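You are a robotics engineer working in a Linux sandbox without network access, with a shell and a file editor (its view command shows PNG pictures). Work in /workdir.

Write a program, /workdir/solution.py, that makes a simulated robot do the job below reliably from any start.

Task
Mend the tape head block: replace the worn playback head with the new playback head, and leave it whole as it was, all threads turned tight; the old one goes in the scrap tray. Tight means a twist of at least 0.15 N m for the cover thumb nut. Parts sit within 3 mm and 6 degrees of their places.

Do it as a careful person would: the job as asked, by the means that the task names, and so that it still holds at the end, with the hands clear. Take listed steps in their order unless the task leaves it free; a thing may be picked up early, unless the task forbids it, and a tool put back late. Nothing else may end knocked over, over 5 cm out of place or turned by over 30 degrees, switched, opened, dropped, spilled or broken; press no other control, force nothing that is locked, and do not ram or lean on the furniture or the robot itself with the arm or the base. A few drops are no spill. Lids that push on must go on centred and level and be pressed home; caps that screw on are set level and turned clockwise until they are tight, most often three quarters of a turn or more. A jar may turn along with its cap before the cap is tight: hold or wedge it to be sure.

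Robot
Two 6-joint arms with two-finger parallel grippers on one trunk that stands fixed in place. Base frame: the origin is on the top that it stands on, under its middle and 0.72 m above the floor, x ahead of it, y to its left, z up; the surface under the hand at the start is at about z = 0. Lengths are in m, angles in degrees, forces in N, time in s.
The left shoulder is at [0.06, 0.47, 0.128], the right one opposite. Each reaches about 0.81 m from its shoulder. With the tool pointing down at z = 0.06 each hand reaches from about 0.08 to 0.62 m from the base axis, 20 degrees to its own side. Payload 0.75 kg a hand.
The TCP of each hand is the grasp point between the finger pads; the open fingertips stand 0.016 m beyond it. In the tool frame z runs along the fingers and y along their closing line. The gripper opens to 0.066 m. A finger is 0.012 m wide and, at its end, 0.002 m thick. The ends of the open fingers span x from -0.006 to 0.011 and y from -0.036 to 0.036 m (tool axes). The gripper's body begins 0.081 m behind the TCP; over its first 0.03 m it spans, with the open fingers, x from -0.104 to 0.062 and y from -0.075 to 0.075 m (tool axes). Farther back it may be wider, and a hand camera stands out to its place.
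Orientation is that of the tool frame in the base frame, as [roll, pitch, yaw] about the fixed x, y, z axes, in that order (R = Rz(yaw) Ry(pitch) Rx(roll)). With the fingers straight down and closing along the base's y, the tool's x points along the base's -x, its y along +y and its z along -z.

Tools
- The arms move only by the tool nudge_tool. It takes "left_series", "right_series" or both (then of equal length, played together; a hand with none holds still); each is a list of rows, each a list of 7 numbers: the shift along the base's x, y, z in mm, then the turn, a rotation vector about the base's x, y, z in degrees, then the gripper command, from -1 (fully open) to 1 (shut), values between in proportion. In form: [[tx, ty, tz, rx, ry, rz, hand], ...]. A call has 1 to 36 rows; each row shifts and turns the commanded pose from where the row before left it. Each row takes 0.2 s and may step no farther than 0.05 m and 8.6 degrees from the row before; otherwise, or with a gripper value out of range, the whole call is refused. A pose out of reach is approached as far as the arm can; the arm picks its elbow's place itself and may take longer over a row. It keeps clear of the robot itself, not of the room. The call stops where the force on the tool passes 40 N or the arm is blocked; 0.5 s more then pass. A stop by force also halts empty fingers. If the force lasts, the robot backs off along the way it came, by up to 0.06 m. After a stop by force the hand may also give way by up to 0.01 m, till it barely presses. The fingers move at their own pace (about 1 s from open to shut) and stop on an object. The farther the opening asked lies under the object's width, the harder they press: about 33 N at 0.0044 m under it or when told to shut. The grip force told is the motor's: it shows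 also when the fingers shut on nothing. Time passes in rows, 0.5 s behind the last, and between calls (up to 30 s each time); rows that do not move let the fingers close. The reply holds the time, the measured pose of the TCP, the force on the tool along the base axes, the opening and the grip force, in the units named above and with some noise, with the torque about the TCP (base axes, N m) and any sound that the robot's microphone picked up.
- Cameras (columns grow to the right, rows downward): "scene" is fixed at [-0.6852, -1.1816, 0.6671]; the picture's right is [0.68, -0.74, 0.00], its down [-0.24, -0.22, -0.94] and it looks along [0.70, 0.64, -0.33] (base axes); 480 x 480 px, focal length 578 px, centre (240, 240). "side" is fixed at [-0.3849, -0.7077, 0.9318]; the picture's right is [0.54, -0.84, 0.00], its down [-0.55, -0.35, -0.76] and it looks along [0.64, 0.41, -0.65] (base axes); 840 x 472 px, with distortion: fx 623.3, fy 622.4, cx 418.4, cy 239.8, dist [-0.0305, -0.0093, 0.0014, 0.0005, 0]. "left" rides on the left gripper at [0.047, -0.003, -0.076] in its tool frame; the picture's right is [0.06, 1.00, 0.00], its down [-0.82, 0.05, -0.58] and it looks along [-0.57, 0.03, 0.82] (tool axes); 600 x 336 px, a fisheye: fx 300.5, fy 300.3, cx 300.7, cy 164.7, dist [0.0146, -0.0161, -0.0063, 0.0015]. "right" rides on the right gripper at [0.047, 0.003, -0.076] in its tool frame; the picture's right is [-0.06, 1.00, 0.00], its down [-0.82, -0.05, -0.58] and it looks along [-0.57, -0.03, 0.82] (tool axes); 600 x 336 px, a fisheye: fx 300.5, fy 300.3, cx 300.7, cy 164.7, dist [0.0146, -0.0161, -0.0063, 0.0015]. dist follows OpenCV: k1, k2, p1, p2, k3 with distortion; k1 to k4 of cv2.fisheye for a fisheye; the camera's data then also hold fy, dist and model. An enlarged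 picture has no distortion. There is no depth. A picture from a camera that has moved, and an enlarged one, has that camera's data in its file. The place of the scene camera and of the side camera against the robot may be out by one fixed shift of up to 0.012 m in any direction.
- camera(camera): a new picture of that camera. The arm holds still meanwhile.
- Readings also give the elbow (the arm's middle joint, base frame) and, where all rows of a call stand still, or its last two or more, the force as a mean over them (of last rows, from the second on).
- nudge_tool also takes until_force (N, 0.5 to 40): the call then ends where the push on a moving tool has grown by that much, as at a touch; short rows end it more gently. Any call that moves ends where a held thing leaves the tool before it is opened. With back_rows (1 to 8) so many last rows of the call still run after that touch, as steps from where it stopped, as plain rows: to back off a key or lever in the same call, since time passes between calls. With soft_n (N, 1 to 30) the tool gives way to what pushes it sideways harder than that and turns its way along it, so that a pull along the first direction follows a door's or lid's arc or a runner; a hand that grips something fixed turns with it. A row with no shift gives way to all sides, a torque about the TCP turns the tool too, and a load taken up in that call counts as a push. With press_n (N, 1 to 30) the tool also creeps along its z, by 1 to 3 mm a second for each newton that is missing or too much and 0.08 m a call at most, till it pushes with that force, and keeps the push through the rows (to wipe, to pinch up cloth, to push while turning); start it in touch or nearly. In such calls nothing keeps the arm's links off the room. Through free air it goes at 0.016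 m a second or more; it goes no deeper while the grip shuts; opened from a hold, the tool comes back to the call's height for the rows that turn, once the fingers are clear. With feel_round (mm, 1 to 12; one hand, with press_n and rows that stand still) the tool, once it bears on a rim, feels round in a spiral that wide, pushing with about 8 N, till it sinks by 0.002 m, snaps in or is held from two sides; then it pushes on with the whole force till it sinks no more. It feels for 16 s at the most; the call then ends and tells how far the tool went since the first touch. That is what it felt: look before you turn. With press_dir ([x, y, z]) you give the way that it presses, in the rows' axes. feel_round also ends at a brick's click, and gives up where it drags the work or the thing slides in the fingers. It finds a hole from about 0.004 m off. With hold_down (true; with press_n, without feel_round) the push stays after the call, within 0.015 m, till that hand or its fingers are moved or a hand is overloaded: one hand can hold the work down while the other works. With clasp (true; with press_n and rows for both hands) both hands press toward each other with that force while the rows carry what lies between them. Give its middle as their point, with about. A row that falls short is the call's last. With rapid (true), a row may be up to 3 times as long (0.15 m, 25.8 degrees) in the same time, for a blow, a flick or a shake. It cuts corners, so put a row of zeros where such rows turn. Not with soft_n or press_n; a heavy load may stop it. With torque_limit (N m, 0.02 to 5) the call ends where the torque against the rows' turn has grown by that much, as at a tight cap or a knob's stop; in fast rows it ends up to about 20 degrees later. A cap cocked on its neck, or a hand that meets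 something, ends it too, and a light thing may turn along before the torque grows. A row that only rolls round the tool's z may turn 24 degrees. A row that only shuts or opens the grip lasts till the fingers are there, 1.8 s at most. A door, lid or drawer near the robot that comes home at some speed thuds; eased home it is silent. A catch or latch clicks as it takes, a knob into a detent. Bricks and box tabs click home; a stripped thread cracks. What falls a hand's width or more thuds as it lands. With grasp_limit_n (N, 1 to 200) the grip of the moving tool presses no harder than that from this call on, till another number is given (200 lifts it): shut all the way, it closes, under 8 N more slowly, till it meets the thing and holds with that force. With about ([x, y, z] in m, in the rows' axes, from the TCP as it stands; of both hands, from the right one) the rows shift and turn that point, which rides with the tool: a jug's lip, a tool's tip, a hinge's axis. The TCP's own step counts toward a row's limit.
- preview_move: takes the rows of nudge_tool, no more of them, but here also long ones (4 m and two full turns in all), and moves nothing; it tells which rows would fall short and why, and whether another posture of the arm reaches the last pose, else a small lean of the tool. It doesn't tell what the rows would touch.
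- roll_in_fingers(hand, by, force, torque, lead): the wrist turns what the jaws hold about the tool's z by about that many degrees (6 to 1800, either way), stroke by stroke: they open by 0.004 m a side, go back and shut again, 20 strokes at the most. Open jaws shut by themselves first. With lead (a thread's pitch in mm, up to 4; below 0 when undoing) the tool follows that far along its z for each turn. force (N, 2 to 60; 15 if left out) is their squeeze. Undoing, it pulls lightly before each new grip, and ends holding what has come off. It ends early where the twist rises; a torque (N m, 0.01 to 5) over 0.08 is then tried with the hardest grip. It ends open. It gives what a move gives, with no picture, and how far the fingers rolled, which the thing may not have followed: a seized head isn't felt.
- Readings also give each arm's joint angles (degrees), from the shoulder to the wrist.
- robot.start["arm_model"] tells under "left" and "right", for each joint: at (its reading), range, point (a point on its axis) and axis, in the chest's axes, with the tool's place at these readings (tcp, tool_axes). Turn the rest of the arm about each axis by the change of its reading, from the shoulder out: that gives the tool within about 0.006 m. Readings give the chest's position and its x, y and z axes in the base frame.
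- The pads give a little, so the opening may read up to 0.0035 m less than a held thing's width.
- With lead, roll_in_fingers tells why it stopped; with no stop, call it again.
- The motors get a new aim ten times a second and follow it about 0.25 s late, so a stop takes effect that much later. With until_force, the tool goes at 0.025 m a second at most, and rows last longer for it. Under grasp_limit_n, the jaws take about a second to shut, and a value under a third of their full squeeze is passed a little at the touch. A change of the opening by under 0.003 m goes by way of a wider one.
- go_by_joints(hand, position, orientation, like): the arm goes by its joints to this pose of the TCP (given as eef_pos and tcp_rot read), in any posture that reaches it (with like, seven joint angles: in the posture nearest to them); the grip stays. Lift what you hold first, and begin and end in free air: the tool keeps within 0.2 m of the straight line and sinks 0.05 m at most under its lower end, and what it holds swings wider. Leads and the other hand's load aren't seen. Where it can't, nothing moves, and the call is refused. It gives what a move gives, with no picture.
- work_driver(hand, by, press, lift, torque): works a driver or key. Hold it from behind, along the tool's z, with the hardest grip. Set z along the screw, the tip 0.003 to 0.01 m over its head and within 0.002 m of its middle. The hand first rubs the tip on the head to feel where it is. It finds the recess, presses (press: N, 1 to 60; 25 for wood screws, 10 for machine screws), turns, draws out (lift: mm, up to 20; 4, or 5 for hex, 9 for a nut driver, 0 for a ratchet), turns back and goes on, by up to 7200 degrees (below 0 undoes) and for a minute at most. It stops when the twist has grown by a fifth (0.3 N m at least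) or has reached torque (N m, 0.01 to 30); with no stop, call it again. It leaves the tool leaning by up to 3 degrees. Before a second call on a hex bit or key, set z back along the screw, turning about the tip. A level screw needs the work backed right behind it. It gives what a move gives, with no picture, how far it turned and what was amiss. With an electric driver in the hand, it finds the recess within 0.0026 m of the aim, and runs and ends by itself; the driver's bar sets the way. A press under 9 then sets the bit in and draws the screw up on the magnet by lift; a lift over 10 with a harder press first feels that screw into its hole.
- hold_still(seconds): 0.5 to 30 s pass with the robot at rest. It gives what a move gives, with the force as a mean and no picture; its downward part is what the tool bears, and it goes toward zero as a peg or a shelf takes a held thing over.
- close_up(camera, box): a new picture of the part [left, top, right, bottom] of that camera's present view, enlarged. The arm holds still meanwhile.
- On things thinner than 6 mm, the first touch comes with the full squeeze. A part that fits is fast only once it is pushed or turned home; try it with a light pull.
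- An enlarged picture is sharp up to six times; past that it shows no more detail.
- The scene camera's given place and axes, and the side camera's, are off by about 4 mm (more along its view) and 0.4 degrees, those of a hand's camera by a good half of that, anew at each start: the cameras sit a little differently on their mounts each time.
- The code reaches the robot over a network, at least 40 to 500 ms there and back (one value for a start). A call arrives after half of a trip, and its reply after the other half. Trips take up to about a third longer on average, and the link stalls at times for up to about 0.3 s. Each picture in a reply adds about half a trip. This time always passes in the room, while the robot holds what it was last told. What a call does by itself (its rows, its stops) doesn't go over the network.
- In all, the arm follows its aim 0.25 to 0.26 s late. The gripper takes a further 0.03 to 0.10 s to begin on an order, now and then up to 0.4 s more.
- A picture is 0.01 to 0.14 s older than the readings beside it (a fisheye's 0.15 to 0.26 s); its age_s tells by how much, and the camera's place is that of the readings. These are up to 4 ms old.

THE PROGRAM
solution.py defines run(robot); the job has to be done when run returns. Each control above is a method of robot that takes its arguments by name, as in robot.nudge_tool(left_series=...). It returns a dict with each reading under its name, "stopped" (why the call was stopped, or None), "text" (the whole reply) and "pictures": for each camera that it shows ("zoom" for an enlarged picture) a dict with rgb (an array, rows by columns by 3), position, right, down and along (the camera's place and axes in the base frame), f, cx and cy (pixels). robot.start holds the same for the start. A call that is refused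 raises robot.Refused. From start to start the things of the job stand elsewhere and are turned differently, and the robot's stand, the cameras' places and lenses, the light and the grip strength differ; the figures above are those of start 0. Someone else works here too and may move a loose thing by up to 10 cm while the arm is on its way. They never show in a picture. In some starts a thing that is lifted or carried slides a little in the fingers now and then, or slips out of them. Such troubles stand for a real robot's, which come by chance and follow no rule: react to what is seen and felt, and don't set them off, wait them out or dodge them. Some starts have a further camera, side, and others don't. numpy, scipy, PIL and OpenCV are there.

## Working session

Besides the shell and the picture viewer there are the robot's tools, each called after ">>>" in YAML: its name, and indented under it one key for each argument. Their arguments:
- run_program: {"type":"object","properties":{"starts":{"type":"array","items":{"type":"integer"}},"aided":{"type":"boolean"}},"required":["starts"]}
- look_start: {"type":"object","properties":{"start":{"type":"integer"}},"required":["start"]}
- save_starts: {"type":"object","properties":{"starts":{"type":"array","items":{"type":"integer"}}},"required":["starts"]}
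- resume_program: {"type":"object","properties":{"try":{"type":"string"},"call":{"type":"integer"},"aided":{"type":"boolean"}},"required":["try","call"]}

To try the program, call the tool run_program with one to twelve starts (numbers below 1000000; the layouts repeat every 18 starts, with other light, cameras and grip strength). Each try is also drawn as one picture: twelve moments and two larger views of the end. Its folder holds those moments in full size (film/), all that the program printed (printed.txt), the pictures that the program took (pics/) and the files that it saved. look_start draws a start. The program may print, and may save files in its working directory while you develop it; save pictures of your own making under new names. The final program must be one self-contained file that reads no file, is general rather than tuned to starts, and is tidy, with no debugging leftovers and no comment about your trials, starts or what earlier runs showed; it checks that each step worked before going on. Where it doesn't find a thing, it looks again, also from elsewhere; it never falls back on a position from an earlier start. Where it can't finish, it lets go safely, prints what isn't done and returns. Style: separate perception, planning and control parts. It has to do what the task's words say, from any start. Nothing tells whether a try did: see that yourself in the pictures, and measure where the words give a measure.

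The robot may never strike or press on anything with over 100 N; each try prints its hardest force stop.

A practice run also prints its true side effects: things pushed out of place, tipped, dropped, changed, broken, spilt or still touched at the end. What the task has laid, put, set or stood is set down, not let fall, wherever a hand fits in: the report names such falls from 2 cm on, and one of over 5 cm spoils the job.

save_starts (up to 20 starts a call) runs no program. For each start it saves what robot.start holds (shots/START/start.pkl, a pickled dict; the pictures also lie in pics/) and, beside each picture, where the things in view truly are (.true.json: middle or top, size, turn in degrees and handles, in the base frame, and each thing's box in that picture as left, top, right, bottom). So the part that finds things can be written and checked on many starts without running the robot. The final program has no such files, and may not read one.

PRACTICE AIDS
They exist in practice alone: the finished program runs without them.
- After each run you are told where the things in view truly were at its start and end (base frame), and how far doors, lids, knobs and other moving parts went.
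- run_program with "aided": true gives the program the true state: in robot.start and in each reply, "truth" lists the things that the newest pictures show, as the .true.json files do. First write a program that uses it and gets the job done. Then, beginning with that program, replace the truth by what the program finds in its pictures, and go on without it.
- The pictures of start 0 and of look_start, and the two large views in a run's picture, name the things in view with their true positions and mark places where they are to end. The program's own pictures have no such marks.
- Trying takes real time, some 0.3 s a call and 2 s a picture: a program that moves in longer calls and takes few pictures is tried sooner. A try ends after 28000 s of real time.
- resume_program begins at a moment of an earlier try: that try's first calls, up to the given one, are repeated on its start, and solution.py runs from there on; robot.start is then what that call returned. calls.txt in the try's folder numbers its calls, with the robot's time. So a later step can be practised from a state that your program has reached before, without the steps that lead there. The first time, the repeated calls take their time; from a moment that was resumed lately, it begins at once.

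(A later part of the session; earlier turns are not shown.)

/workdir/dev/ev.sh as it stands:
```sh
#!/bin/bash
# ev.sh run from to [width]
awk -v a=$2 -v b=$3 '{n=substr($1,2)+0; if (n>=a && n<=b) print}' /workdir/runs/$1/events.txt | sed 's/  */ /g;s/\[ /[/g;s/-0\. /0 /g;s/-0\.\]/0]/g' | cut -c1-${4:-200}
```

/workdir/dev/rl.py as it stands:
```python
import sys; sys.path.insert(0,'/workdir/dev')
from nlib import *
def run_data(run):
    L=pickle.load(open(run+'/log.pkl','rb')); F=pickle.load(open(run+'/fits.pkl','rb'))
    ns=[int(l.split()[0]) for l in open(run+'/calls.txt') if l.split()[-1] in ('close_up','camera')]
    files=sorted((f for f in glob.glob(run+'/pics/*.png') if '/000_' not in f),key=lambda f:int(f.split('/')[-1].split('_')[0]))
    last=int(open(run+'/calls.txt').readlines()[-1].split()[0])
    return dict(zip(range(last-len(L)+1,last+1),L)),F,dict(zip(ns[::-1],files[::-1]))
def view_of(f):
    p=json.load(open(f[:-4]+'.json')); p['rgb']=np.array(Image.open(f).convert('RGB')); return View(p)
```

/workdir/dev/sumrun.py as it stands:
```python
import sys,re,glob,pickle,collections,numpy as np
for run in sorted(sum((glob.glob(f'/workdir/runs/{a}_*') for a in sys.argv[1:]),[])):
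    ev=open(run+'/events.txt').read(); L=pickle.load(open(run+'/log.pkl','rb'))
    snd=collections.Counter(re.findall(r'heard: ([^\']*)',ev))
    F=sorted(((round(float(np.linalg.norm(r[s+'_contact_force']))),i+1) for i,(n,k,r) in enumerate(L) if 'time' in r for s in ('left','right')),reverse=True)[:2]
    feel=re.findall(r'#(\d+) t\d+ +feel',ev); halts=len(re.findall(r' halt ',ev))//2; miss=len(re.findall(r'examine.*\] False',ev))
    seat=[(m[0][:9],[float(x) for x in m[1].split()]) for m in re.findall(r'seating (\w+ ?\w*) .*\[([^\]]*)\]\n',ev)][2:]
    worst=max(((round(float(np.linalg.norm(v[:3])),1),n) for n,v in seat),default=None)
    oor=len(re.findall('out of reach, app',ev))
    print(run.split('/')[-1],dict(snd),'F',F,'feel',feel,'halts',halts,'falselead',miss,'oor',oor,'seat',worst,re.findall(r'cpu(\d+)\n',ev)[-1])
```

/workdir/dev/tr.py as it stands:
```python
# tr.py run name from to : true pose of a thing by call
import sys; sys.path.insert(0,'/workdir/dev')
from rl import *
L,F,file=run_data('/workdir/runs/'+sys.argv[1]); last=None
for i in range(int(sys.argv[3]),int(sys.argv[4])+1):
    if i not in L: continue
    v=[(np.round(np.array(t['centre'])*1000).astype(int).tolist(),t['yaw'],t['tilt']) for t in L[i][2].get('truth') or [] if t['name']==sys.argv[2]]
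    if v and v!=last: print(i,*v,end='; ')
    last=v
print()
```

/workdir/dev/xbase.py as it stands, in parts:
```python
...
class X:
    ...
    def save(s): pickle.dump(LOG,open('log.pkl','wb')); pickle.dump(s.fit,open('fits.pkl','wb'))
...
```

>>> run_program:
  starts: [100,101,103,106,108,109,111,115,117,116,119,127]
  aided: true

```text
start 100: the program ran to its end; ended at 1107 s after 452 calls; force stops 0; side effects: none; picture: runs/029_start100/film.png
truly, at the start (base frame, m): head block plate middle [0.132, 0.027, 0.037], turned -95.0 degrees; tape guide middle [0.098, 0.11, 0.032], turned -95.0 degrees; tape guide middle [0.085, -0.05, 0.032], turned -95.0 degrees; hum shield middle [0.128, -0.021, 0.037], turned -95.0 degrees; head cover middle [0.132, 0.027, 0.067], turned -95.0 degrees; erase head middle [0.136, 0.074, 0.035], turned -95.0 degrees; record head middle [0.132, 0.027, 0.035], turned -95.0 degrees; playback head middle [0.349, 0.122, 0.016], turned -166.0 degrees; cover thumb nut middle [0.14, 0.114, 0.069], turned -95.0 degrees; cover thumb nut middle [0.125, -0.061, 0.069], turned -95.0 degrees; worn playback head middle [0.128, -0.021, 0.035], turned -95.0 degrees; scrap top [0.275, 0.22, 0.004], turned -90.0 degrees; spare head board middle [0.315, -0.202, 0.009], turned -71.0 degrees; scrap tray middle [0.275, 0.22, 0.011], turned -90.0 degrees
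truly, at the end (base frame, m): head block plate middle [0.132, 0.027, 0.037], turned -95.0 degrees; tape guide middle [0.098, 0.11, 0.032], turned -95.0 degrees; tape guide middle [0.085, -0.05, 0.032], turned -95.0 degrees; hum shield middle [0.128, -0.021, 0.037], turned -95.0 degrees; head cover middle [0.133, 0.026, 0.067], turned -95.0 degrees; erase head middle [0.136, 0.074, 0.035], turned -95.0 degrees; record head middle [0.132, 0.027, 0.035], turned -95.0 degrees; playback head middle [0.128, -0.021, 0.035], turned -95.0 degrees; cover thumb nut middle [0.14, 0.114, 0.069], turned -64.0 degrees; cover thumb nut middle [0.125, -0.061, 0.069], turned 12.0 degrees; worn playback head middle [0.277, 0.221, 0.02], turned -149.0 degrees; scrap top [0.275, 0.22, 0.004], turned -90.0 degrees; head block leaflet middle [0.548, -0.417, 0.133], turned -78.0 degrees; scrap tray middle [0.275, 0.22, 0.011], turned -90.0 degrees; spare head board middle [0.315, -0.202, 0.009], turned -71.0 degrees
truly, parts that move: brown carton back bottom flap turns from 90 (shut) to 0 (open) degrees: 0 at the start, 0 to 0 on the way, 0 at the end; brown carton right bottom flap turns from 90 (shut) to 0 (open) degrees: -0 at the start, -0 to -0 on the way, -0 at the end; brown carton left bottom flap turns from 90 (shut) to 0 (open) degrees: 0 at the start, 0 to 0 on the way, 0 at the end; brown carton front bottom flap turns from 90 (shut) to 0 (open) degrees: 0 at the start, 0 to 0 on the way, 0 at the end
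#314 Could not tighten the first nut yet: the first nut is not where it was.
#387 The first nut is tight: 0.28 N m.
#451 The second nut is tight: 0.29 N m.
#451 The head block is mended.

start 101: the program ran to its end; ended at 2296 s after 900 calls; force stops 0; side effects: none; picture: runs/029_start101/film.png
truly, at the start (base frame, m): head block plate middle [0.197, -0.034, 0.037], turned -99.0 degrees; tape guide middle [0.168, 0.051, 0.032], turned -99.0 degrees; tape guide middle [0.144, -0.107, 0.032], turned -99.0 degrees; hum shield middle [0.19, -0.082, 0.037], turned -99.0 degrees; head cover middle [0.197, -0.034, 0.067], turned -99.0 degrees; erase head middle [0.204, 0.013, 0.035], turned -99.0 degrees; record head middle [0.197, -0.034, 0.035], turned -99.0 degrees; playback head middle [0.09, -0.249, 0.011], turned -4.0 degrees; cover thumb nut middle [0.21, 0.053, 0.069], turned -99.0 degrees; cover thumb nut middle [0.184, -0.121, 0.069], turned -99.0 degrees; worn playback head middle [0.19, -0.082, 0.035], turned -99.0 degrees; scrap top [0.13, 0.179, 0.004], turned -73.0 degrees; head block leaflet middle [0.431, -0.36, 0.133], turned -85.0 degrees; spare head board middle [0.164, -0.234, 0.009], turned -60.0 degrees; scrap tray middle [0.13, 0.179, 0.011], turned -73.0 degrees
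truly, at the end (base frame, m): head block plate middle [0.197, -0.034, 0.037], turned -99.0 degrees; tape guide middle [0.168, 0.051, 0.032], turned -99.0 degrees; tape guide middle [0.144, -0.107, 0.032], turned -99.0 degrees; hum shield middle [0.19, -0.082, 0.037], turned -99.0 degrees; head cover middle [0.197, -0.033, 0.067], turned -99.0 degrees; erase head middle [0.204, 0.013, 0.035], turned -99.0 degrees; record head middle [0.197, -0.034, 0.035], turned -99.0 degrees; playback head middle [0.09, -0.249, 0.011], turned -4.0 degrees; cover thumb nut middle [0.301, 0.171, 0.008], turned 50.0 degrees; cover thumb nut middle [0.231, -0.335, 0.008], turned 102.0 degrees; worn playback head middle [0.19, -0.082, 0.035], turned -99.0 degrees; scrap top [0.13, 0.179, 0.004], turned -73.0 degrees; head block leaflet middle [0.431, -0.36, 0.133], turned -85.0 degrees; spare head board middle [0.164, -0.234, 0.009], turned -60.0 degrees; scrap tray middle [0.13, 0.179, 0.011], turned -73.0 degrees
truly, parts that move: brown carton back bottom flap turns from 90 (shut) to 0 (open) degrees: 0 at the start, 0 to 0 on the way, 0 at the end
#171 Could not take off the cover yet: stopped in row 1 (left hand): the held thing left the tool; the commanded pose is now the measured one.
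#175 Could not take off the cover yet: the head block is not where it was.
#305 Could not take off the cover yet: the head block was not found.
#423 Could not take off the cover yet: the head block was not found.
#541 Could not take off the cover yet: the head block was not found.
#663 Could not take off the cover yet: the head block was not found.
#781 Could not take off the cover yet: the head block was not found.
#899 Could not take off the cover yet: the head block was not found.
#899 Not done: take off the cover; take off the hum shield; put the worn head in the scrap tray; fit the new head; fit the hum shield; fit the cover; tighten the first nut; tighten the second nut.

start 103: the program ran to its end; ended at 1137 s after 467 calls; force stops 0; side effects: none; picture: runs/029_start103/film.png
truly, at the start (base frame, m): head block plate middle [0.175, -0.149, 0.037], turned -127.0 degrees; tape guide middle [0.191, -0.06, 0.032], turned -127.0 degrees; tape guide middle [0.094, -0.188, 0.032], turned -127.0 degrees; hum shield middle [0.146, -0.187, 0.037], turned -127.0 degrees; head cover middle [0.175, -0.149, 0.067], turned -127.0 degrees; erase head middle [0.204, -0.11, 0.035], turned -127.0 degrees; record head middle [0.175, -0.149, 0.035], turned -127.0 degrees; playback head middle [0.181, -0.392, 0.016], turned -47.0 degrees; cover thumb nut middle [0.229, -0.078, 0.069], turned -127.0 degrees; cover thumb nut middle [0.122, -0.219, 0.069], turned -127.0 degrees; worn playback head middle [0.146, -0.187, 0.035], turned -127.0 degrees; scrap top [0.245, 0.057, 0.004], turned -85.0 degrees; spare head board middle [0.304, -0.377, 0.009], turned -76.0 degrees; head block leaflet middle [0.528, -0.464, 0.133], turned -82.0 degrees
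truly, at the end (base frame, m): head block plate middle [0.175, -0.149, 0.037], turned -127.0 degrees; tape guide middle [0.191, -0.06, 0.032], turned -127.0 degrees; tape guide middle [0.094, -0.188, 0.032], turned -127.0 degrees; hum shield middle [0.147, -0.187, 0.037], turned -127.0 degrees; head cover middle [0.176, -0.148, 0.067], turned -127.0 degrees; erase head middle [0.204, -0.11, 0.035], turned -127.0 degrees; record head middle [0.175, -0.149, 0.035], turned -127.0 degrees; playback head middle [0.147, -0.187, 0.035], turned -127.0 degrees; cover thumb nut middle [0.229, -0.078, 0.069], turned -35.0 degrees; cover thumb nut middle [0.122, -0.219, 0.069], turned -106.0 degrees; worn playback head middle [0.237, 0.037, 0.02], turned 155.0 degrees; scrap top [0.245, 0.057, 0.004], turned -85.0 degrees; spare head board middle [0.304, -0.377, 0.009], turned -76.0 degrees; head block leaflet middle [0.528, -0.464, 0.133], turned -82.0 degrees
truly, parts that move: brown carton front bottom flap turns from 90 (shut) to 0 (open) degrees: 0 at the start, 0 to 0 on the way, 0 at the end
#47 Could not find the new head yet: a pose was out of reach.
#397 The first nut is tight: 0.30 N m.
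#466 The second nut is tight: 0.28 N m.
#466 The head block is mended.

start 106: the program ran to its end; ended at 1362 s after 550 calls; force stops 0; side effects: none; picture: runs/029_start106/film.png
truly, at the start (base frame, m): head block plate middle [0.256, 0.013, 0.037], turned -85.0 degrees; tape guide middle [0.208, 0.089, 0.032], turned -85.0 degrees; tape guide middle [0.222, -0.07, 0.032], turned -85.0 degrees; hum shield middle [0.26, -0.035, 0.037], turned -85.0 degrees; head cover middle [0.256, 0.013, 0.067], turned -85.0 degrees; erase head middle [0.252, 0.061, 0.035], turned -85.0 degrees; record head middle [0.256, 0.013, 0.035], turned -85.0 degrees; playback head middle [0.343, -0.194, 0.011], turned 96.0 degrees; cover thumb nut middle [0.248, 0.1, 0.069], turned -85.0 degrees; cover thumb nut middle [0.263, -0.075, 0.069], turned -85.0 degrees; worn playback head middle [0.26, -0.035, 0.035], turned -85.0 degrees; scrap top [0.307, 0.207, 0.004], turned -85.0 degrees; scrap tray middle [0.307, 0.207, 0.011], turned -85.0 degrees; spare head board middle [0.268, -0.183, 0.009], turned -86.0 degrees
truly, at the end (base frame, m): head block plate middle [0.256, 0.013, 0.037], turned -85.0 degrees; tape guide middle [0.208, 0.089, 0.032], turned -85.0 degrees; tape guide middle [0.222, -0.07, 0.032], turned -85.0 degrees; hum shield middle [0.26, -0.034, 0.037], turned -85.0 degrees; head cover middle [0.256, 0.013, 0.067], turned -85.0 degrees; erase head middle [0.252, 0.061, 0.035], turned -85.0 degrees; record head middle [0.256, 0.013, 0.035], turned -85.0 degrees; playback head middle [0.26, -0.035, 0.035], turned -85.0 degrees; cover thumb nut middle [0.248, 0.101, 0.069], turned -105.0 degrees; cover thumb nut middle [0.264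, -0.075, 0.069], turned -12.0 degrees; worn playback head middle [0.309, 0.207, 0.02], turned -145.0 degrees; scrap top [0.307, 0.207, 0.004], turned -85.0 degrees; scrap tray middle [0.307, 0.207, 0.011], turned -85.0 degrees; head block leaflet middle [0.605, -0.402, 0.133], turned -86.0 degrees; spare head board middle [0.268, -0.183, 0.009], turned -86.0 degrees
#327 Could not fit the hum shield yet: stopped in row 7 (right hand): the held thing left the tool; the commanded pose is now the measured one.
#476 The first nut is tight: 0.26 N m.
#549 The second nut is tight: 0.28 N m.
#549 The head block is mended.

start 108: the program ran to its end; ended at 1125 s after 475 calls; force stops 0; side effects: none; picture: runs/029_start108/film.png
truly, at the start (base frame, m): head block plate middle [0.138, -0.105, 0.037], turned -97.0 degrees; tape guide middle [0.107, -0.021, 0.032], turned -97.0 degrees; tape guide middle [0.088, -0.18, 0.032], turned -97.0 degrees; hum shield middle [0.133, -0.153, 0.037], turned -97.0 degrees; head cover middle [0.138, -0.105, 0.067], turned -97.0 degrees; playback head middle [0.318, -0.068, 0.016], turned 35.0 degrees; cover thumb nut middle [0.149, -0.018, 0.069], turned -97.0 degrees; cover thumb nut middle [0.128, -0.192, 0.069], turned -97.0 degrees; scrap top [0.287, 0.104, 0.004], turned -101.0 degrees; spare head board middle [0.243, -0.31, 0.009], turned -89.0 degrees; head block leaflet middle [0.62, -0.521, 0.133], turned -89.0 degrees
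truly, at the end (base frame, m): head block plate middle [0.138, -0.105, 0.037], turned -97.0 degrees; tape guide middle [0.107, -0.021, 0.032], turned -97.0 degrees; tape guide middle [0.088, -0.18, 0.032], turned -97.0 degrees; hum shield middle [0.133, -0.153, 0.037], turned -97.0 degrees; head cover middle [0.139, -0.105, 0.067], turned -97.0 degrees; playback head middle [0.133, -0.153, 0.035], turned -97.0 degrees; cover thumb nut middle [0.149, -0.018, 0.069], turned -50.0 degrees; cover thumb nut middle [0.128, -0.192, 0.069], turned -70.0 degrees; worn playback head middle [0.288, 0.101, 0.02], turned 19.0 degrees; scrap top [0.287, 0.104, 0.004], turned -101.0 degrees; spare head board middle [0.243, -0.31, 0.009], turned -89.0 degrees; head block leaflet middle [0.62, -0.521, 0.133], turned -89.0 degrees
#410 The first nut is tight: 0.36 N m.
#474 The second nut is tight: 0.27 N m.
#474 The head block is mended.

start 109: the program ran to its end; ended at 1152 s after 497 calls; force stops 0; side effects: none; picture: runs/029_start109/film.png
truly, at the start (base frame, m): head block plate middle [0.346, 0.04, 0.037], turned 72.0 degrees; tape guide middle [0.36, -0.049, 0.032], turned 72.0 degrees; tape guide middle [0.41, 0.103, 0.032], turned 72.0 degrees; hum shield middle [0.361, 0.085, 0.037], turned 72.0 degrees; head cover middle [0.346, 0.04, 0.067], turned 72.0 degrees; erase head middle [0.331, -0.006, 0.035], turned 72.0 degrees; record head middle [0.346, 0.04, 0.035], turned 72.0 degrees; playback head middle [0.455, 0.161, 0.016], turned 143.0 degrees; cover thumb nut middle [0.318, -0.044, 0.069], turned 72.0 degrees; cover thumb nut middle [0.374, 0.123, 0.069], turned 72.0 degrees; scrap top [0.128, 0.177, 0.004], turned 31.0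 degrees; spare head board middle [0.396, 0.325, 0.009], turned 36.0 degrees; scrap tray middle [0.128, 0.177, 0.011], turned 31.0 degrees
truly, at the end (base frame, m): head block plate middle [0.346, 0.04, 0.037], turned 72.0 degrees; tape guide middle [0.36, -0.049, 0.032], turned 72.0 degrees; tape guide middle [0.41, 0.103, 0.032], turned 72.0 degrees; hum shield middle [0.361, 0.085, 0.037], turned 72.0 degrees; head cover middle [0.347, 0.039, 0.067], turned 72.0 degrees; erase head middle [0.331, -0.006, 0.035], turned 72.0 degrees; record head middle [0.346, 0.04, 0.035], turned 72.0 degrees; playback head middle [0.361, 0.085, 0.035], turned 72.0 degrees; cover thumb nut middle [0.318, -0.044, 0.069], turned 102.0 degrees; cover thumb nut middle [0.374, 0.123, 0.069], turned 145.0 degrees; worn playback head middle [0.128, 0.177, 0.02], turned 1.0 degrees; scrap top [0.128, 0.177, 0.004], turned 31.0 degrees; spare head board middle [0.396, 0.325, 0.009], turned 36.0 degrees; scrap tray middle [0.128, 0.177, 0.011], turned 31.0 degrees
#315 Could not fit the cover yet: stopped in row 8 (left hand): the held thing left the tool; the commanded pose is now the measured one.
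#434 The first nut is tight: 0.29 N m.
#496 The second nut is tight: 0.32 N m.
#496 The head block is mended.

start 111: the program ran to its end; ended at 1282 s after 540 calls; force stops 0; side effects: none; picture: runs/029_start111/film.png
truly, at the start (base frame, m): head block plate middle [0.281, -0.115, 0.037], turned -98.0 degrees; tape guide middle [0.252, -0.03, 0.032], turned -98.0 degrees; tape guide middle [0.229, -0.189, 0.032], turned -98.0 degrees; hum shield middle [0.274, -0.163, 0.037], turned -98.0 degrees; head cover middle [0.281, -0.115, 0.067], turned -98.0 degrees; erase head middle [0.288, -0.068, 0.035], turned -98.0 degrees; record head middle [0.281, -0.115, 0.035], turned -98.0 degrees; playback head middle [0.318, -0.365, 0.011], turned 42.0 degrees; cover thumb nut middle [0.294, -0.028, 0.069], turned -98.0 degrees; cover thumb nut middle [0.268, -0.203, 0.069], turned -98.0 degrees; worn playback head middle [0.274, -0.163, 0.035], turned -98.0 degrees; scrap top [0.256, 0.117, 0.004], turned -80.0 degrees; spare head board middle [0.328, -0.297, 0.009], turned -99.0 degrees; scrap tray middle [0.256, 0.117, 0.011], turned -80.0 degrees; head block leaflet middle [0.562, -0.413, 0.133], turned -93.0 degrees
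truly, at the end (base frame, m): head block plate middle [0.281, -0.115, 0.037], turned -98.0 degrees; tape guide middle [0.252, -0.03, 0.032], turned -98.0 degrees; tape guide middle [0.229, -0.189, 0.032], turned -98.0 degrees; hum shield middle [0.275, -0.163, 0.037], turned -98.0 degrees; head cover middle [0.282, -0.115, 0.067], turned -98.0 degrees; erase head middle [0.288, -0.068, 0.035], turned -98.0 degrees; record head middle [0.281, -0.115, 0.035], turned -98.0 degrees; playback head middle [0.274, -0.163, 0.035], turned -98.0 degrees; cover thumb nut middle [0.294, -0.028, 0.069], turned 26.0 degrees; cover thumb nut middle [0.269, -0.202, 0.069], turned -68.0 degrees; worn playback head middle [0.256, 0.118, 0.02], turned 40.0 degrees; scrap top [0.256, 0.117, 0.004], turned -80.0 degrees; spare head board middle [0.328, -0.297, 0.009], turned -99.0 degrees; head block leaflet middle [0.562, -0.413, 0.133], turned -93.0 degrees
#459 The first nut is tight: 0.27 N m.
#539 The second nut is tight: 0.28 N m.
#539 The head block is mended.

start 115: the program ran to its end; ended at 1073 s after 464 calls; force stops 0; side effects: none; picture: runs/029_start115/film.png
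truly, at the start (base frame, m): head block plate middle [0.353, -0.142, 0.037], turned -42.0 degrees; tape guide middle [0.266, -0.119, 0.032], turned -42.0 degrees; tape guide middle [0.384, -0.226, 0.032], turned -42.0 degrees; hum shield middle [0.388, -0.174, 0.037], turned -42.0 degrees; head cover middle [0.353, -0.142, 0.067], turned -42.0 degrees; erase head middle [0.317, -0.11, 0.035], turned -42.0 degrees; record head middle [0.353, -0.142, 0.035], turned -42.0 degrees; playback head middle [0.347, -0.313, 0.025], turned 35.0 degrees; cover thumb nut middle [0.287, -0.083, 0.069], turned -42.0 degrees; cover thumb nut middle [0.418, -0.201, 0.069], turned -42.0 degrees; worn playback head middle [0.388, -0.174, 0.035], turned -42.0 degrees; scrap top [0.269, 0.081, 0.004], turned -98.0 degrees; scrap tray middle [0.269, 0.081, 0.011], turned -98.0 degrees; spare head board middle [0.311, -0.335, 0.009], turned -106.0 degrees; head block leaflet middle [0.549, -0.517, 0.133], turned -90.0 degrees
truly, at the end (base frame, m): head block plate middle [0.353, -0.142, 0.037], turned -42.0 degrees; tape guide middle [0.266, -0.119, 0.032], turned -42.0 degrees; tape guide middle [0.385, -0.226, 0.032], turned -42.0 degrees; hum shield middle [0.389, -0.174, 0.037], turned -42.0 degrees; head cover middle [0.353, -0.141, 0.067], turned -42.0 degrees; erase head middle [0.317, -0.11, 0.035], turned -42.0 degrees; record head middle [0.353, -0.142, 0.035], turned -42.0 degrees; playback head middle [0.389, -0.174, 0.035], turned -42.0 degrees; cover thumb nut middle [0.288, -0.083, 0.069], turned 14.0 degrees; cover thumb nut middle [0.418, -0.201, 0.069], turned 44.0 degrees; worn playback head middle [0.257, 0.064, 0.02], turned 112.0 degrees; scrap top [0.269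, 0.081, 0.004], turned -98.0 degrees; spare head board middle [0.311, -0.335, 0.009], turned -106.0 degrees; head block leaflet middle [0.549, -0.517, 0.133], turned -90.0 degrees
#397 The first nut is tight: 0.33 N m.
#463 The second nut is tight: 0.27 N m.
#463 The head block is mended.

start 117: the program ran to its end; ended at 1160 s after 508 calls; force stops 0; side effects: none; picture: runs/029_start117/film.png
truly, at the start (base frame, m): head block plate middle [0.32, -0.02, 0.037], turned 32.0 degrees; tape guide middle [0.274, -0.097, 0.032], turned 32.0 degrees; tape guide middle [0.41, -0.013, 0.032], turned 32.0 degrees; hum shield middle [0.361, 0.005, 0.037], turned 32.0 degrees; head cover middle [0.32, -0.02, 0.067], turned 32.0 degrees; erase head middle [0.279, -0.045, 0.035], turned 32.0 degrees; record head middle [0.32, -0.02, 0.035], turned 32.0 degrees; playback head middle [0.388, 0.182, 0.011], turned 163.0 degrees; cover thumb nut middle [0.245, -0.066, 0.069], turned 32.0 degrees; cover thumb nut middle [0.395, 0.026, 0.069], turned 32.0 degrees; worn playback head middle [0.361, 0.005, 0.035], turned 32.0 degrees; scrap top [0.172, 0.137, 0.004], turned 96.0 degrees; spare head board middle [0.431, 0.256, 0.009], turned 50.0 degrees; scrap tray middle [0.172, 0.137, 0.011], turned 96.0 degrees
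truly, at the end (base frame, m): head block plate middle [0.32, -0.018, 0.037], turned 32.0 degrees; tape guide middle [0.275, -0.096, 0.032], turned 33.0 degrees; tape guide middle [0.409, -0.01, 0.032], turned 32.0 degrees; hum shield middle [0.361, 0.008, 0.037], turned 32.0 degrees; head cover middle [0.32, -0.017, 0.067], turned 32.0 degrees; erase head middle [0.279, -0.044, 0.035], turned 32.0 degrees; record head middle [0.32, -0.018, 0.035], turned 32.0 degrees; playback head middle [0.361, 0.007, 0.035], turned 33.0 degrees; cover thumb nut middle [0.246, -0.066, 0.069], turned 117.0 degrees; cover thumb nut middle [0.394, 0.029, 0.069], turned -114.0 degrees; worn playback head middle [0.173, 0.137, 0.02], turned 6.0 degrees; scrap top [0.172, 0.137, 0.004], turned 96.0 degrees; head block leaflet middle [0.43, 0.62, 0.133], turned 35.0 degrees; spare head board middle [0.431, 0.256, 0.009], turned 50.0 degrees
#435 The first nut is tight: 0.31 N m.
#507 The second nut is tight: 0.31 N m.
#507 The head block is mended.

start 116: the program ran to its end; ended at 517 s after 184 calls; force stops 0; side effects: none; picture: runs/029_start116/film.png
truly, at the start (base frame, m): head block plate middle [0.152, -0.078, 0.037], turned -89.0 degrees; tape guide middle [0.11, 0.001, 0.032], turned -89.0 degrees; tape guide middle [0.113, -0.159, 0.032], turned -89.0 degrees; hum shield middle [0.153, -0.126, 0.037], turned -89.0 degrees; head cover middle [0.152, -0.078, 0.067], turned -89.0 degrees; erase head middle [0.151, -0.03, 0.035], turned -89.0 degrees; record head middle [0.152, -0.078, 0.035], turned -89.0 degrees; playback head middle [0.277, -0.108, 0.016], turned -128.0 degrees; cover thumb nut middle [0.151, 0.01, 0.069], turned -89.0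 degrees; cover thumb nut middle [0.154, -0.166, 0.069], turned -89.0 degrees; worn playback head middle [0.153, -0.126, 0.035], turned -89.0 degrees; scrap top [0.207, 0.132, 0.004], turned -104.0 degrees; head block leaflet middle [0.485, -0.406, 0.133], turned -104.0 degrees; spare head board middle [0.169, -0.298, 0.009], turned -118.0 degrees
truly, at the end (base frame, m): head block plate middle [0.152, -0.078, 0.037], turned -89.0 degrees; tape guide middle [0.11, 0.001, 0.032], turned -89.0 degrees; tape guide middle [0.113, -0.159, 0.032], turned -89.0 degrees; hum shield middle [0.153, -0.126, 0.037], turned -89.0 degrees; head cover middle [0.253, -0.105, 0.009], turned -88.0 degrees; erase head middle [0.151, -0.03, 0.035], turned -89.0 degrees; record head middle [0.152, -0.078, 0.035], turned -89.0 degrees; playback head middle [0.324, -0.101, 0.011], turned -87.0 degrees; cover thumb nut middle [0.37, 0.14, 0.008], turned 21.0 degrees; cover thumb nut middle [0.302, -0.256, 0.008], turned -3.0 degrees; worn playback head middle [0.153, -0.126, 0.035], turned -89.0 degrees; scrap top [0.207, 0.132, 0.004], turned -104.0 degrees; head block leaflet middle [0.485, -0.406, 0.133], turned -104.0 degrees; spare head board middle [0.169, -0.298, 0.009], turned -118.0 degrees
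truly, parts that move: brown carton left bottom flap turns from 90 (shut) to 0 (open) degrees: 0 at the start, 0 to 0 on the way, 0 at the end
#161 Could not take off the cover yet: stopped in row 8 (right hand): the held thing left the tool; the commanded pose is now the measured one.
#171 Could not take off the cover yet: no arm can take the cover to its place.
#173 Could not take off the cover yet: no arm can take the cover to its place.
#175 Could not take off the cover yet: no arm can take the cover to its place.
#177 Could not take off the cover yet: no arm can take the cover to its place.
#179 Could not take off the cover yet: no arm can take the cover to its place.
#181 Could not take off the cover yet: no arm can take the cover to its place.
#183 Could not take off the cover yet: no arm can take the cover to its place.
#183 Not done: take off the cover; take off the hum shield; put the worn head in the scrap tray; fit the new head; fit the hum shield; fit the cover; tighten the first nut; tighten the second nut.

start 119: the program ran to its end; ended at 1368 s after 534 calls; force stops 0; side effects: none; picture: runs/029_start119/film.png
truly, at the start (base frame, m): head block plate middle [0.197, -0.034, 0.037], turned -99.0 degrees; tape guide middle [0.168, 0.051, 0.032], turned -99.0 degrees; tape guide middle [0.144, -0.107, 0.032], turned -99.0 degrees; hum shield middle [0.19, -0.082, 0.037], turned -99.0 degrees; head cover middle [0.197, -0.034, 0.067], turned -99.0 degrees; erase head middle [0.204, 0.013, 0.035], turned -99.0 degrees; record head middle [0.197, -0.034, 0.035], turned -99.0 degrees; playback head middle [0.09, -0.249, 0.011], turned -4.0 degrees; cover thumb nut middle [0.21, 0.053, 0.069], turned -99.0 degrees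; cover thumb nut middle [0.184, -0.121, 0.069], turned -99.0 degrees; worn playback head middle [0.19, -0.082, 0.035], turned -99.0 degrees; scrap top [0.13, 0.179, 0.004], turned -73.0 degrees; head block leaflet middle [0.431, -0.36, 0.133], turned -85.0 degrees; spare head board middle [0.164, -0.234, 0.009], turned -60.0 degrees; scrap tray middle [0.13, 0.179, 0.011], turned -73.0 degrees
truly, at the end (base frame, m): head block plate middle [0.197, -0.034, 0.037], turned -99.0 degrees; tape guide middle [0.168, 0.051, 0.032], turned -99.0 degrees; tape guide middle [0.144, -0.107, 0.032], turned -99.0 degrees; hum shield middle [0.19, -0.081, 0.037], turned -99.0 degrees; head cover middle [0.197, -0.034, 0.067], turned -98.0 degrees; erase head middle [0.204, 0.013, 0.035], turned -99.0 degrees; record head middle [0.197, -0.034, 0.035], turned -99.0 degrees; playback head middle [0.19, -0.082, 0.035], turned -99.0 degrees; cover thumb nut middle [0.21, 0.053, 0.069], turned -177.0 degrees; cover thumb nut middle [0.184, -0.121, 0.069], turned -24.0 degrees; worn playback head middle [0.131, 0.179, 0.02], turned 17.0 degrees; scrap top [0.131, 0.179, 0.004], turned -73.0 degrees; head block leaflet middle [0.431, -0.36, 0.133], turned -85.0 degrees; spare head board middle [0.164, -0.234, 0.009], turned -60.0 degrees; scrap tray middle [0.131, 0.179, 0.011], turned -73.0 degrees
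#233 Could not fit the new head yet: a pose was out of reach.
#386 Could not tighten the first nut yet: the first nut is not where it was.
#468 The first nut is tight: 0.29 N m.
#533 The second nut is tight: 0.29 N m.
#533 The head block is mended.

start 127: the program ran to its end; ended at 1140 s after 467 calls; force stops 0; side effects: none; picture: runs/029_start127/film.png
truly, at the start (base frame, m): head block plate middle [0.346, 0.04, 0.037], turned 72.0 degrees; tape guide middle [0.36, -0.049, 0.032], turned 72.0 degrees; tape guide middle [0.41, 0.103, 0.032], turned 72.0 degrees; head cover middle [0.346, 0.04, 0.067], turned 72.0 degrees; playback head middle [0.455, 0.161, 0.016], turned 143.0 degrees; cover thumb nut middle [0.318, -0.044, 0.069], turned 72.0 degrees; cover thumb nut middle [0.374, 0.123, 0.069], turned 72.0 degrees; scrap top [0.128, 0.177, 0.004], turned 31.0 degrees; spare head board middle [0.396, 0.325, 0.009], turned 36.0 degrees; scrap tray middle [0.128, 0.177, 0.011], turned 31.0 degrees
truly, at the end (base frame, m): head block plate middle [0.346, 0.04, 0.037], turned 72.0 degrees; tape guide middle [0.36, -0.049, 0.032], turned 72.0 degrees; tape guide middle [0.41, 0.103, 0.032], turned 72.0 degrees; hum shield middle [0.362, 0.085, 0.037], turned 72.0 degrees; head cover middle [0.347, 0.039, 0.067], turned 72.0 degrees; erase head middle [0.331, -0.006, 0.035], turned 72.0 degrees; record head middle [0.346, 0.04, 0.035], turned 72.0 degrees; playback head middle [0.361, 0.085, 0.035], turned 72.0 degrees; cover thumb nut middle [0.318, -0.044, 0.069], turned 45.0 degrees; cover thumb nut middle [0.374, 0.123, 0.069], turned 58.0 degrees; worn playback head middle [0.129, 0.176, 0.02], turned 1.0 degrees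; scrap top [0.128, 0.177, 0.004], turned 31.0 degrees; spare head board middle [0.396, 0.325, 0.009], turned 36.0 degrees; scrap tray middle [0.128, 0.177, 0.011], turned 31.0 degrees
#394 The first nut is tight: 0.31 N m.
#466 The second nut is tight: 0.32 N m.
#466 The head block is mended.
```

```bash
cd /workdir; python dev/sumrun.py 029
```

```text
029_start100 {'pop': 1, 'snap': 1} F [(13, 3), (12, 203)] feel [] halts 0 falselead 1 oor 0 seat (6.6, 'first nut') 126
029_start101 {} F [(10, 867), (10, 804)] feel [] halts 0 falselead 102 oor 0 seat None 549
029_start103 {'pop': 1, 'snap': 1} F [(13, 281), (13, 279)] feel ['280', '320'] halts 0 falselead 0 oor 2 seat (6.3, 'first nut') 130
029_start106 {'pop': 1, 'snap': 1} F [(13, 273), (13, 101)] feel [] halts 2 falselead 0 oor 0 seat (6.4, 'first nut') 132
029_start108 {'pop': 1, 'snap': 1} F [(10, 288), (10, 209)] feel ['328'] halts 1 falselead 0 oor 0 seat (6.6, 'second nu') 117
029_start109 {'thud': 1, 'pop': 1, 'snap': 1} F [(12, 351), (12, 259)] feel [] halts 0 falselead 0 oor 0 seat (6.3, 'first nut') 120
029_start111 {'pop': 1, 'snap': 1} F [(16, 190), (16, 170)] feel [] halts 2 falselead 0 oor 0 seat (6.9, 'second nu') 128
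029_start115 {'pop': 1, 'snap': 1} F [(16, 213), (15, 214)] feel [] halts 0 falselead 0 oor 0 seat (6.6, 'first nut') 109
029_start116 {} F [(13, 183), (13, 179)] feel [] halts 0 falselead 0 oor 0 seat None 73
029_start117 {'pop': 1, 'snap': 1} F [(16, 278), (16, 276)] feel ['322', '358'] halts 1 falselead 0 oor 0 seat (6.9, 'second nu') 133
029_start119 {'pop': 1, 'snap': 1} F [(15, 195), (14, 219)] feel [] halts 2 falselead 1 oor 1 seat (6.3, 'first nut') 145
029_start127 {'thud': 1, 'pop': 1, 'snap': 1} F [(12, 281), (12, 2)] feel [] halts 0 falselead 0 oor 0 seat (7.0, 'second nu') 100
```

```bash
cd /workdir; dev/ev.sh 029_start101 162 190 200 ; python dev/tr.py 029_start101 'head cover' 160 178; echo; dev/ev.sh 029_start116 156 172 200; python dev/tr.py 029_start116 'head cover' 156 172;  python dev/tr.py 029_start116 'playback head' 20 172 | cut -c1-600; python dev/vf.py runs/029_start101 /tmp/b.png 0.8 175 >/dev/null;  python dev/vf.py runs/029_start116 /tmp/c.png 0.8 167 171 >/dev/null; python -c "
from PIL import Image
a,b=Image.open('/tmp/b.png'),Image.open('/tmp/c.png'); c=Image.new('RGB',(480+b.width,480)); c.paste(a,(0,0)); c.paste(b,(480,0)); c.save('/tmp/a.png')"
```

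```text
#164 t515 settle 3 [-0.2 -0.4 1.6] [0.1 -0.2 0.2]
#166 t519 settle 1 [0.8 -0.6 0.8] [0.1 0. 0.1]
#167 t520 closed cover 0.0151 33.2
#169 t522 see held l False 0.33/107 0.31/109 0.47/108 [3.8 0. 23.8] yaw180 up-1.00
#169 t522 plan cover left final [408. 136. 0.] yaw-90 up1.00 grip z [0. 0. -1.] q [-44. 33. 82. 0 65. 46.] cpu0.1
#170 t522 ! [] stopped in row 1 (left hand): the held thing left the tool; the commanded pose is now the measured one
#171 t525 ** Could not take off the cover yet: stopped in row 1 (left hand): the held thing left the tool; the commanded pose is now the measured one.
#174 t531 swing l 3 top 139 miss [0.4 -0.4 -1.1]
#175 t531 see head block l False 0.25/539[0.1 0.5 -0.9][0. 0 0] 0.12/431[-0.7 -10.2 -0.1][0. 0. 3.] [196. -32.3 0 ] yaw-99 up1.00
#175 t531 ** Could not take off the cover yet: the head block is not where it was.
#178 t538 swing l 6 top 182 miss [-0.2 -0.5 -0.9]
#179 t538 examine head block [196. -32.3 0. ] False 0.26/576[-4.5 5.9 -3.7][1.1 0.9 -1.4] False cpu2
#180 t542 swing l 2 top 173 miss [-1.1 -0.6 -4.7]
#182 t545 swing l 2 top 182 miss [-0.9 -0.2 1.8]
#183 t545 examine head block [187. -50.3 0. ] False 0.28/523[1.8 -5.9 -11.8][-4.1 0.6 -0.7] False cpu2
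#184 t551 swing l 14 top 184 miss [0.6 0.2 -1.4]
#186 t554 swing l 4 top 182 miss [1.4 -1.3 -1.1]
#188 t561 swing l 17 top 182 miss [-0.3 -0.4 0.6]
#190 t565 swing l 8 top 183 miss [0.4 -0.2 -2.5]
160 ([197, -34, 67], -99.0, 0); 167 ([198, -34, 67], -99.0, 0); 168 ([197, -33, 67], -99.0, 0); 

#156 t463 settle 0 [-0.1 -0.1 0. ] [0 -0.1 0 ]
#157 t464 closed cover 0.0155 32.9
#159 t466 see held r True 0.78/115[0.3 0 -0.1][0 0.1 0.1] [3.2 0. 23.1] yaw-0 up-1.00
#159 t466 plan cover right final [228. -584. 0.] yaw60 up1.00 grip z [0. 0. -1.] q [-35. -13. 148. 0. 45. 85.] cpu0.1
#160 t466 ! [] stopped in row 8 (right hand): the held thing left the tool; the commanded pose is now the measured one
#161 t470 ** Could not take off the cover yet: stopped in row 8 (right hand): the held thing left the tool; the commanded pose is now the measured one.
#164 t475 swing r 3 top 161 miss [1.4 -0.4 0.7]
#166 t477 swing r 3 top 162 miss [1.2 0.6 -0.4]
#168 t483 swing r 17 top 155 miss [-0.3 -0.1 0.5]
#170 t491 swing r 30 top 152 miss [-0.5 1.5 -0.3]
#171 t491 colour 0.82
#171 t491 colour 0.95
#171 t491 colour 0.97
#171 t491 fits 0.71/254 0.71/254 0.83/231 0.88/251
#171 t491 see cover r True 0.70/253[0. 0.7 0 ][-0.1 0.2 0.3] [252.6 -109.1 -1.3] yaw-89 up1.00
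#171 t491 see cover r True 0.82/231[-0.5 -0.5 0.7][0.1 0. 0 ] [252.3 -108.8 -0.8] yaw-89 up1.00
#171 t491 examine cover [252.6 -107. 0. ] True [252.3 -108.8 -0.1] yaw-89 up1.00 cpu3
#171 t491 ** Could not take off the cover yet: no arm can take the cover to its place.
156 ([152, -78, 67], -89.0, 0); 158 ([153, -77, 95], -89.0, 0); 159 ([152, -77, 95], -89.0, 0); 160 ([253, -105, 9], -88.0, 0); 
20 ([277, -108, 16], -128.0, 0); 160 ([324, -101, 11], -87.0, 90); 
```

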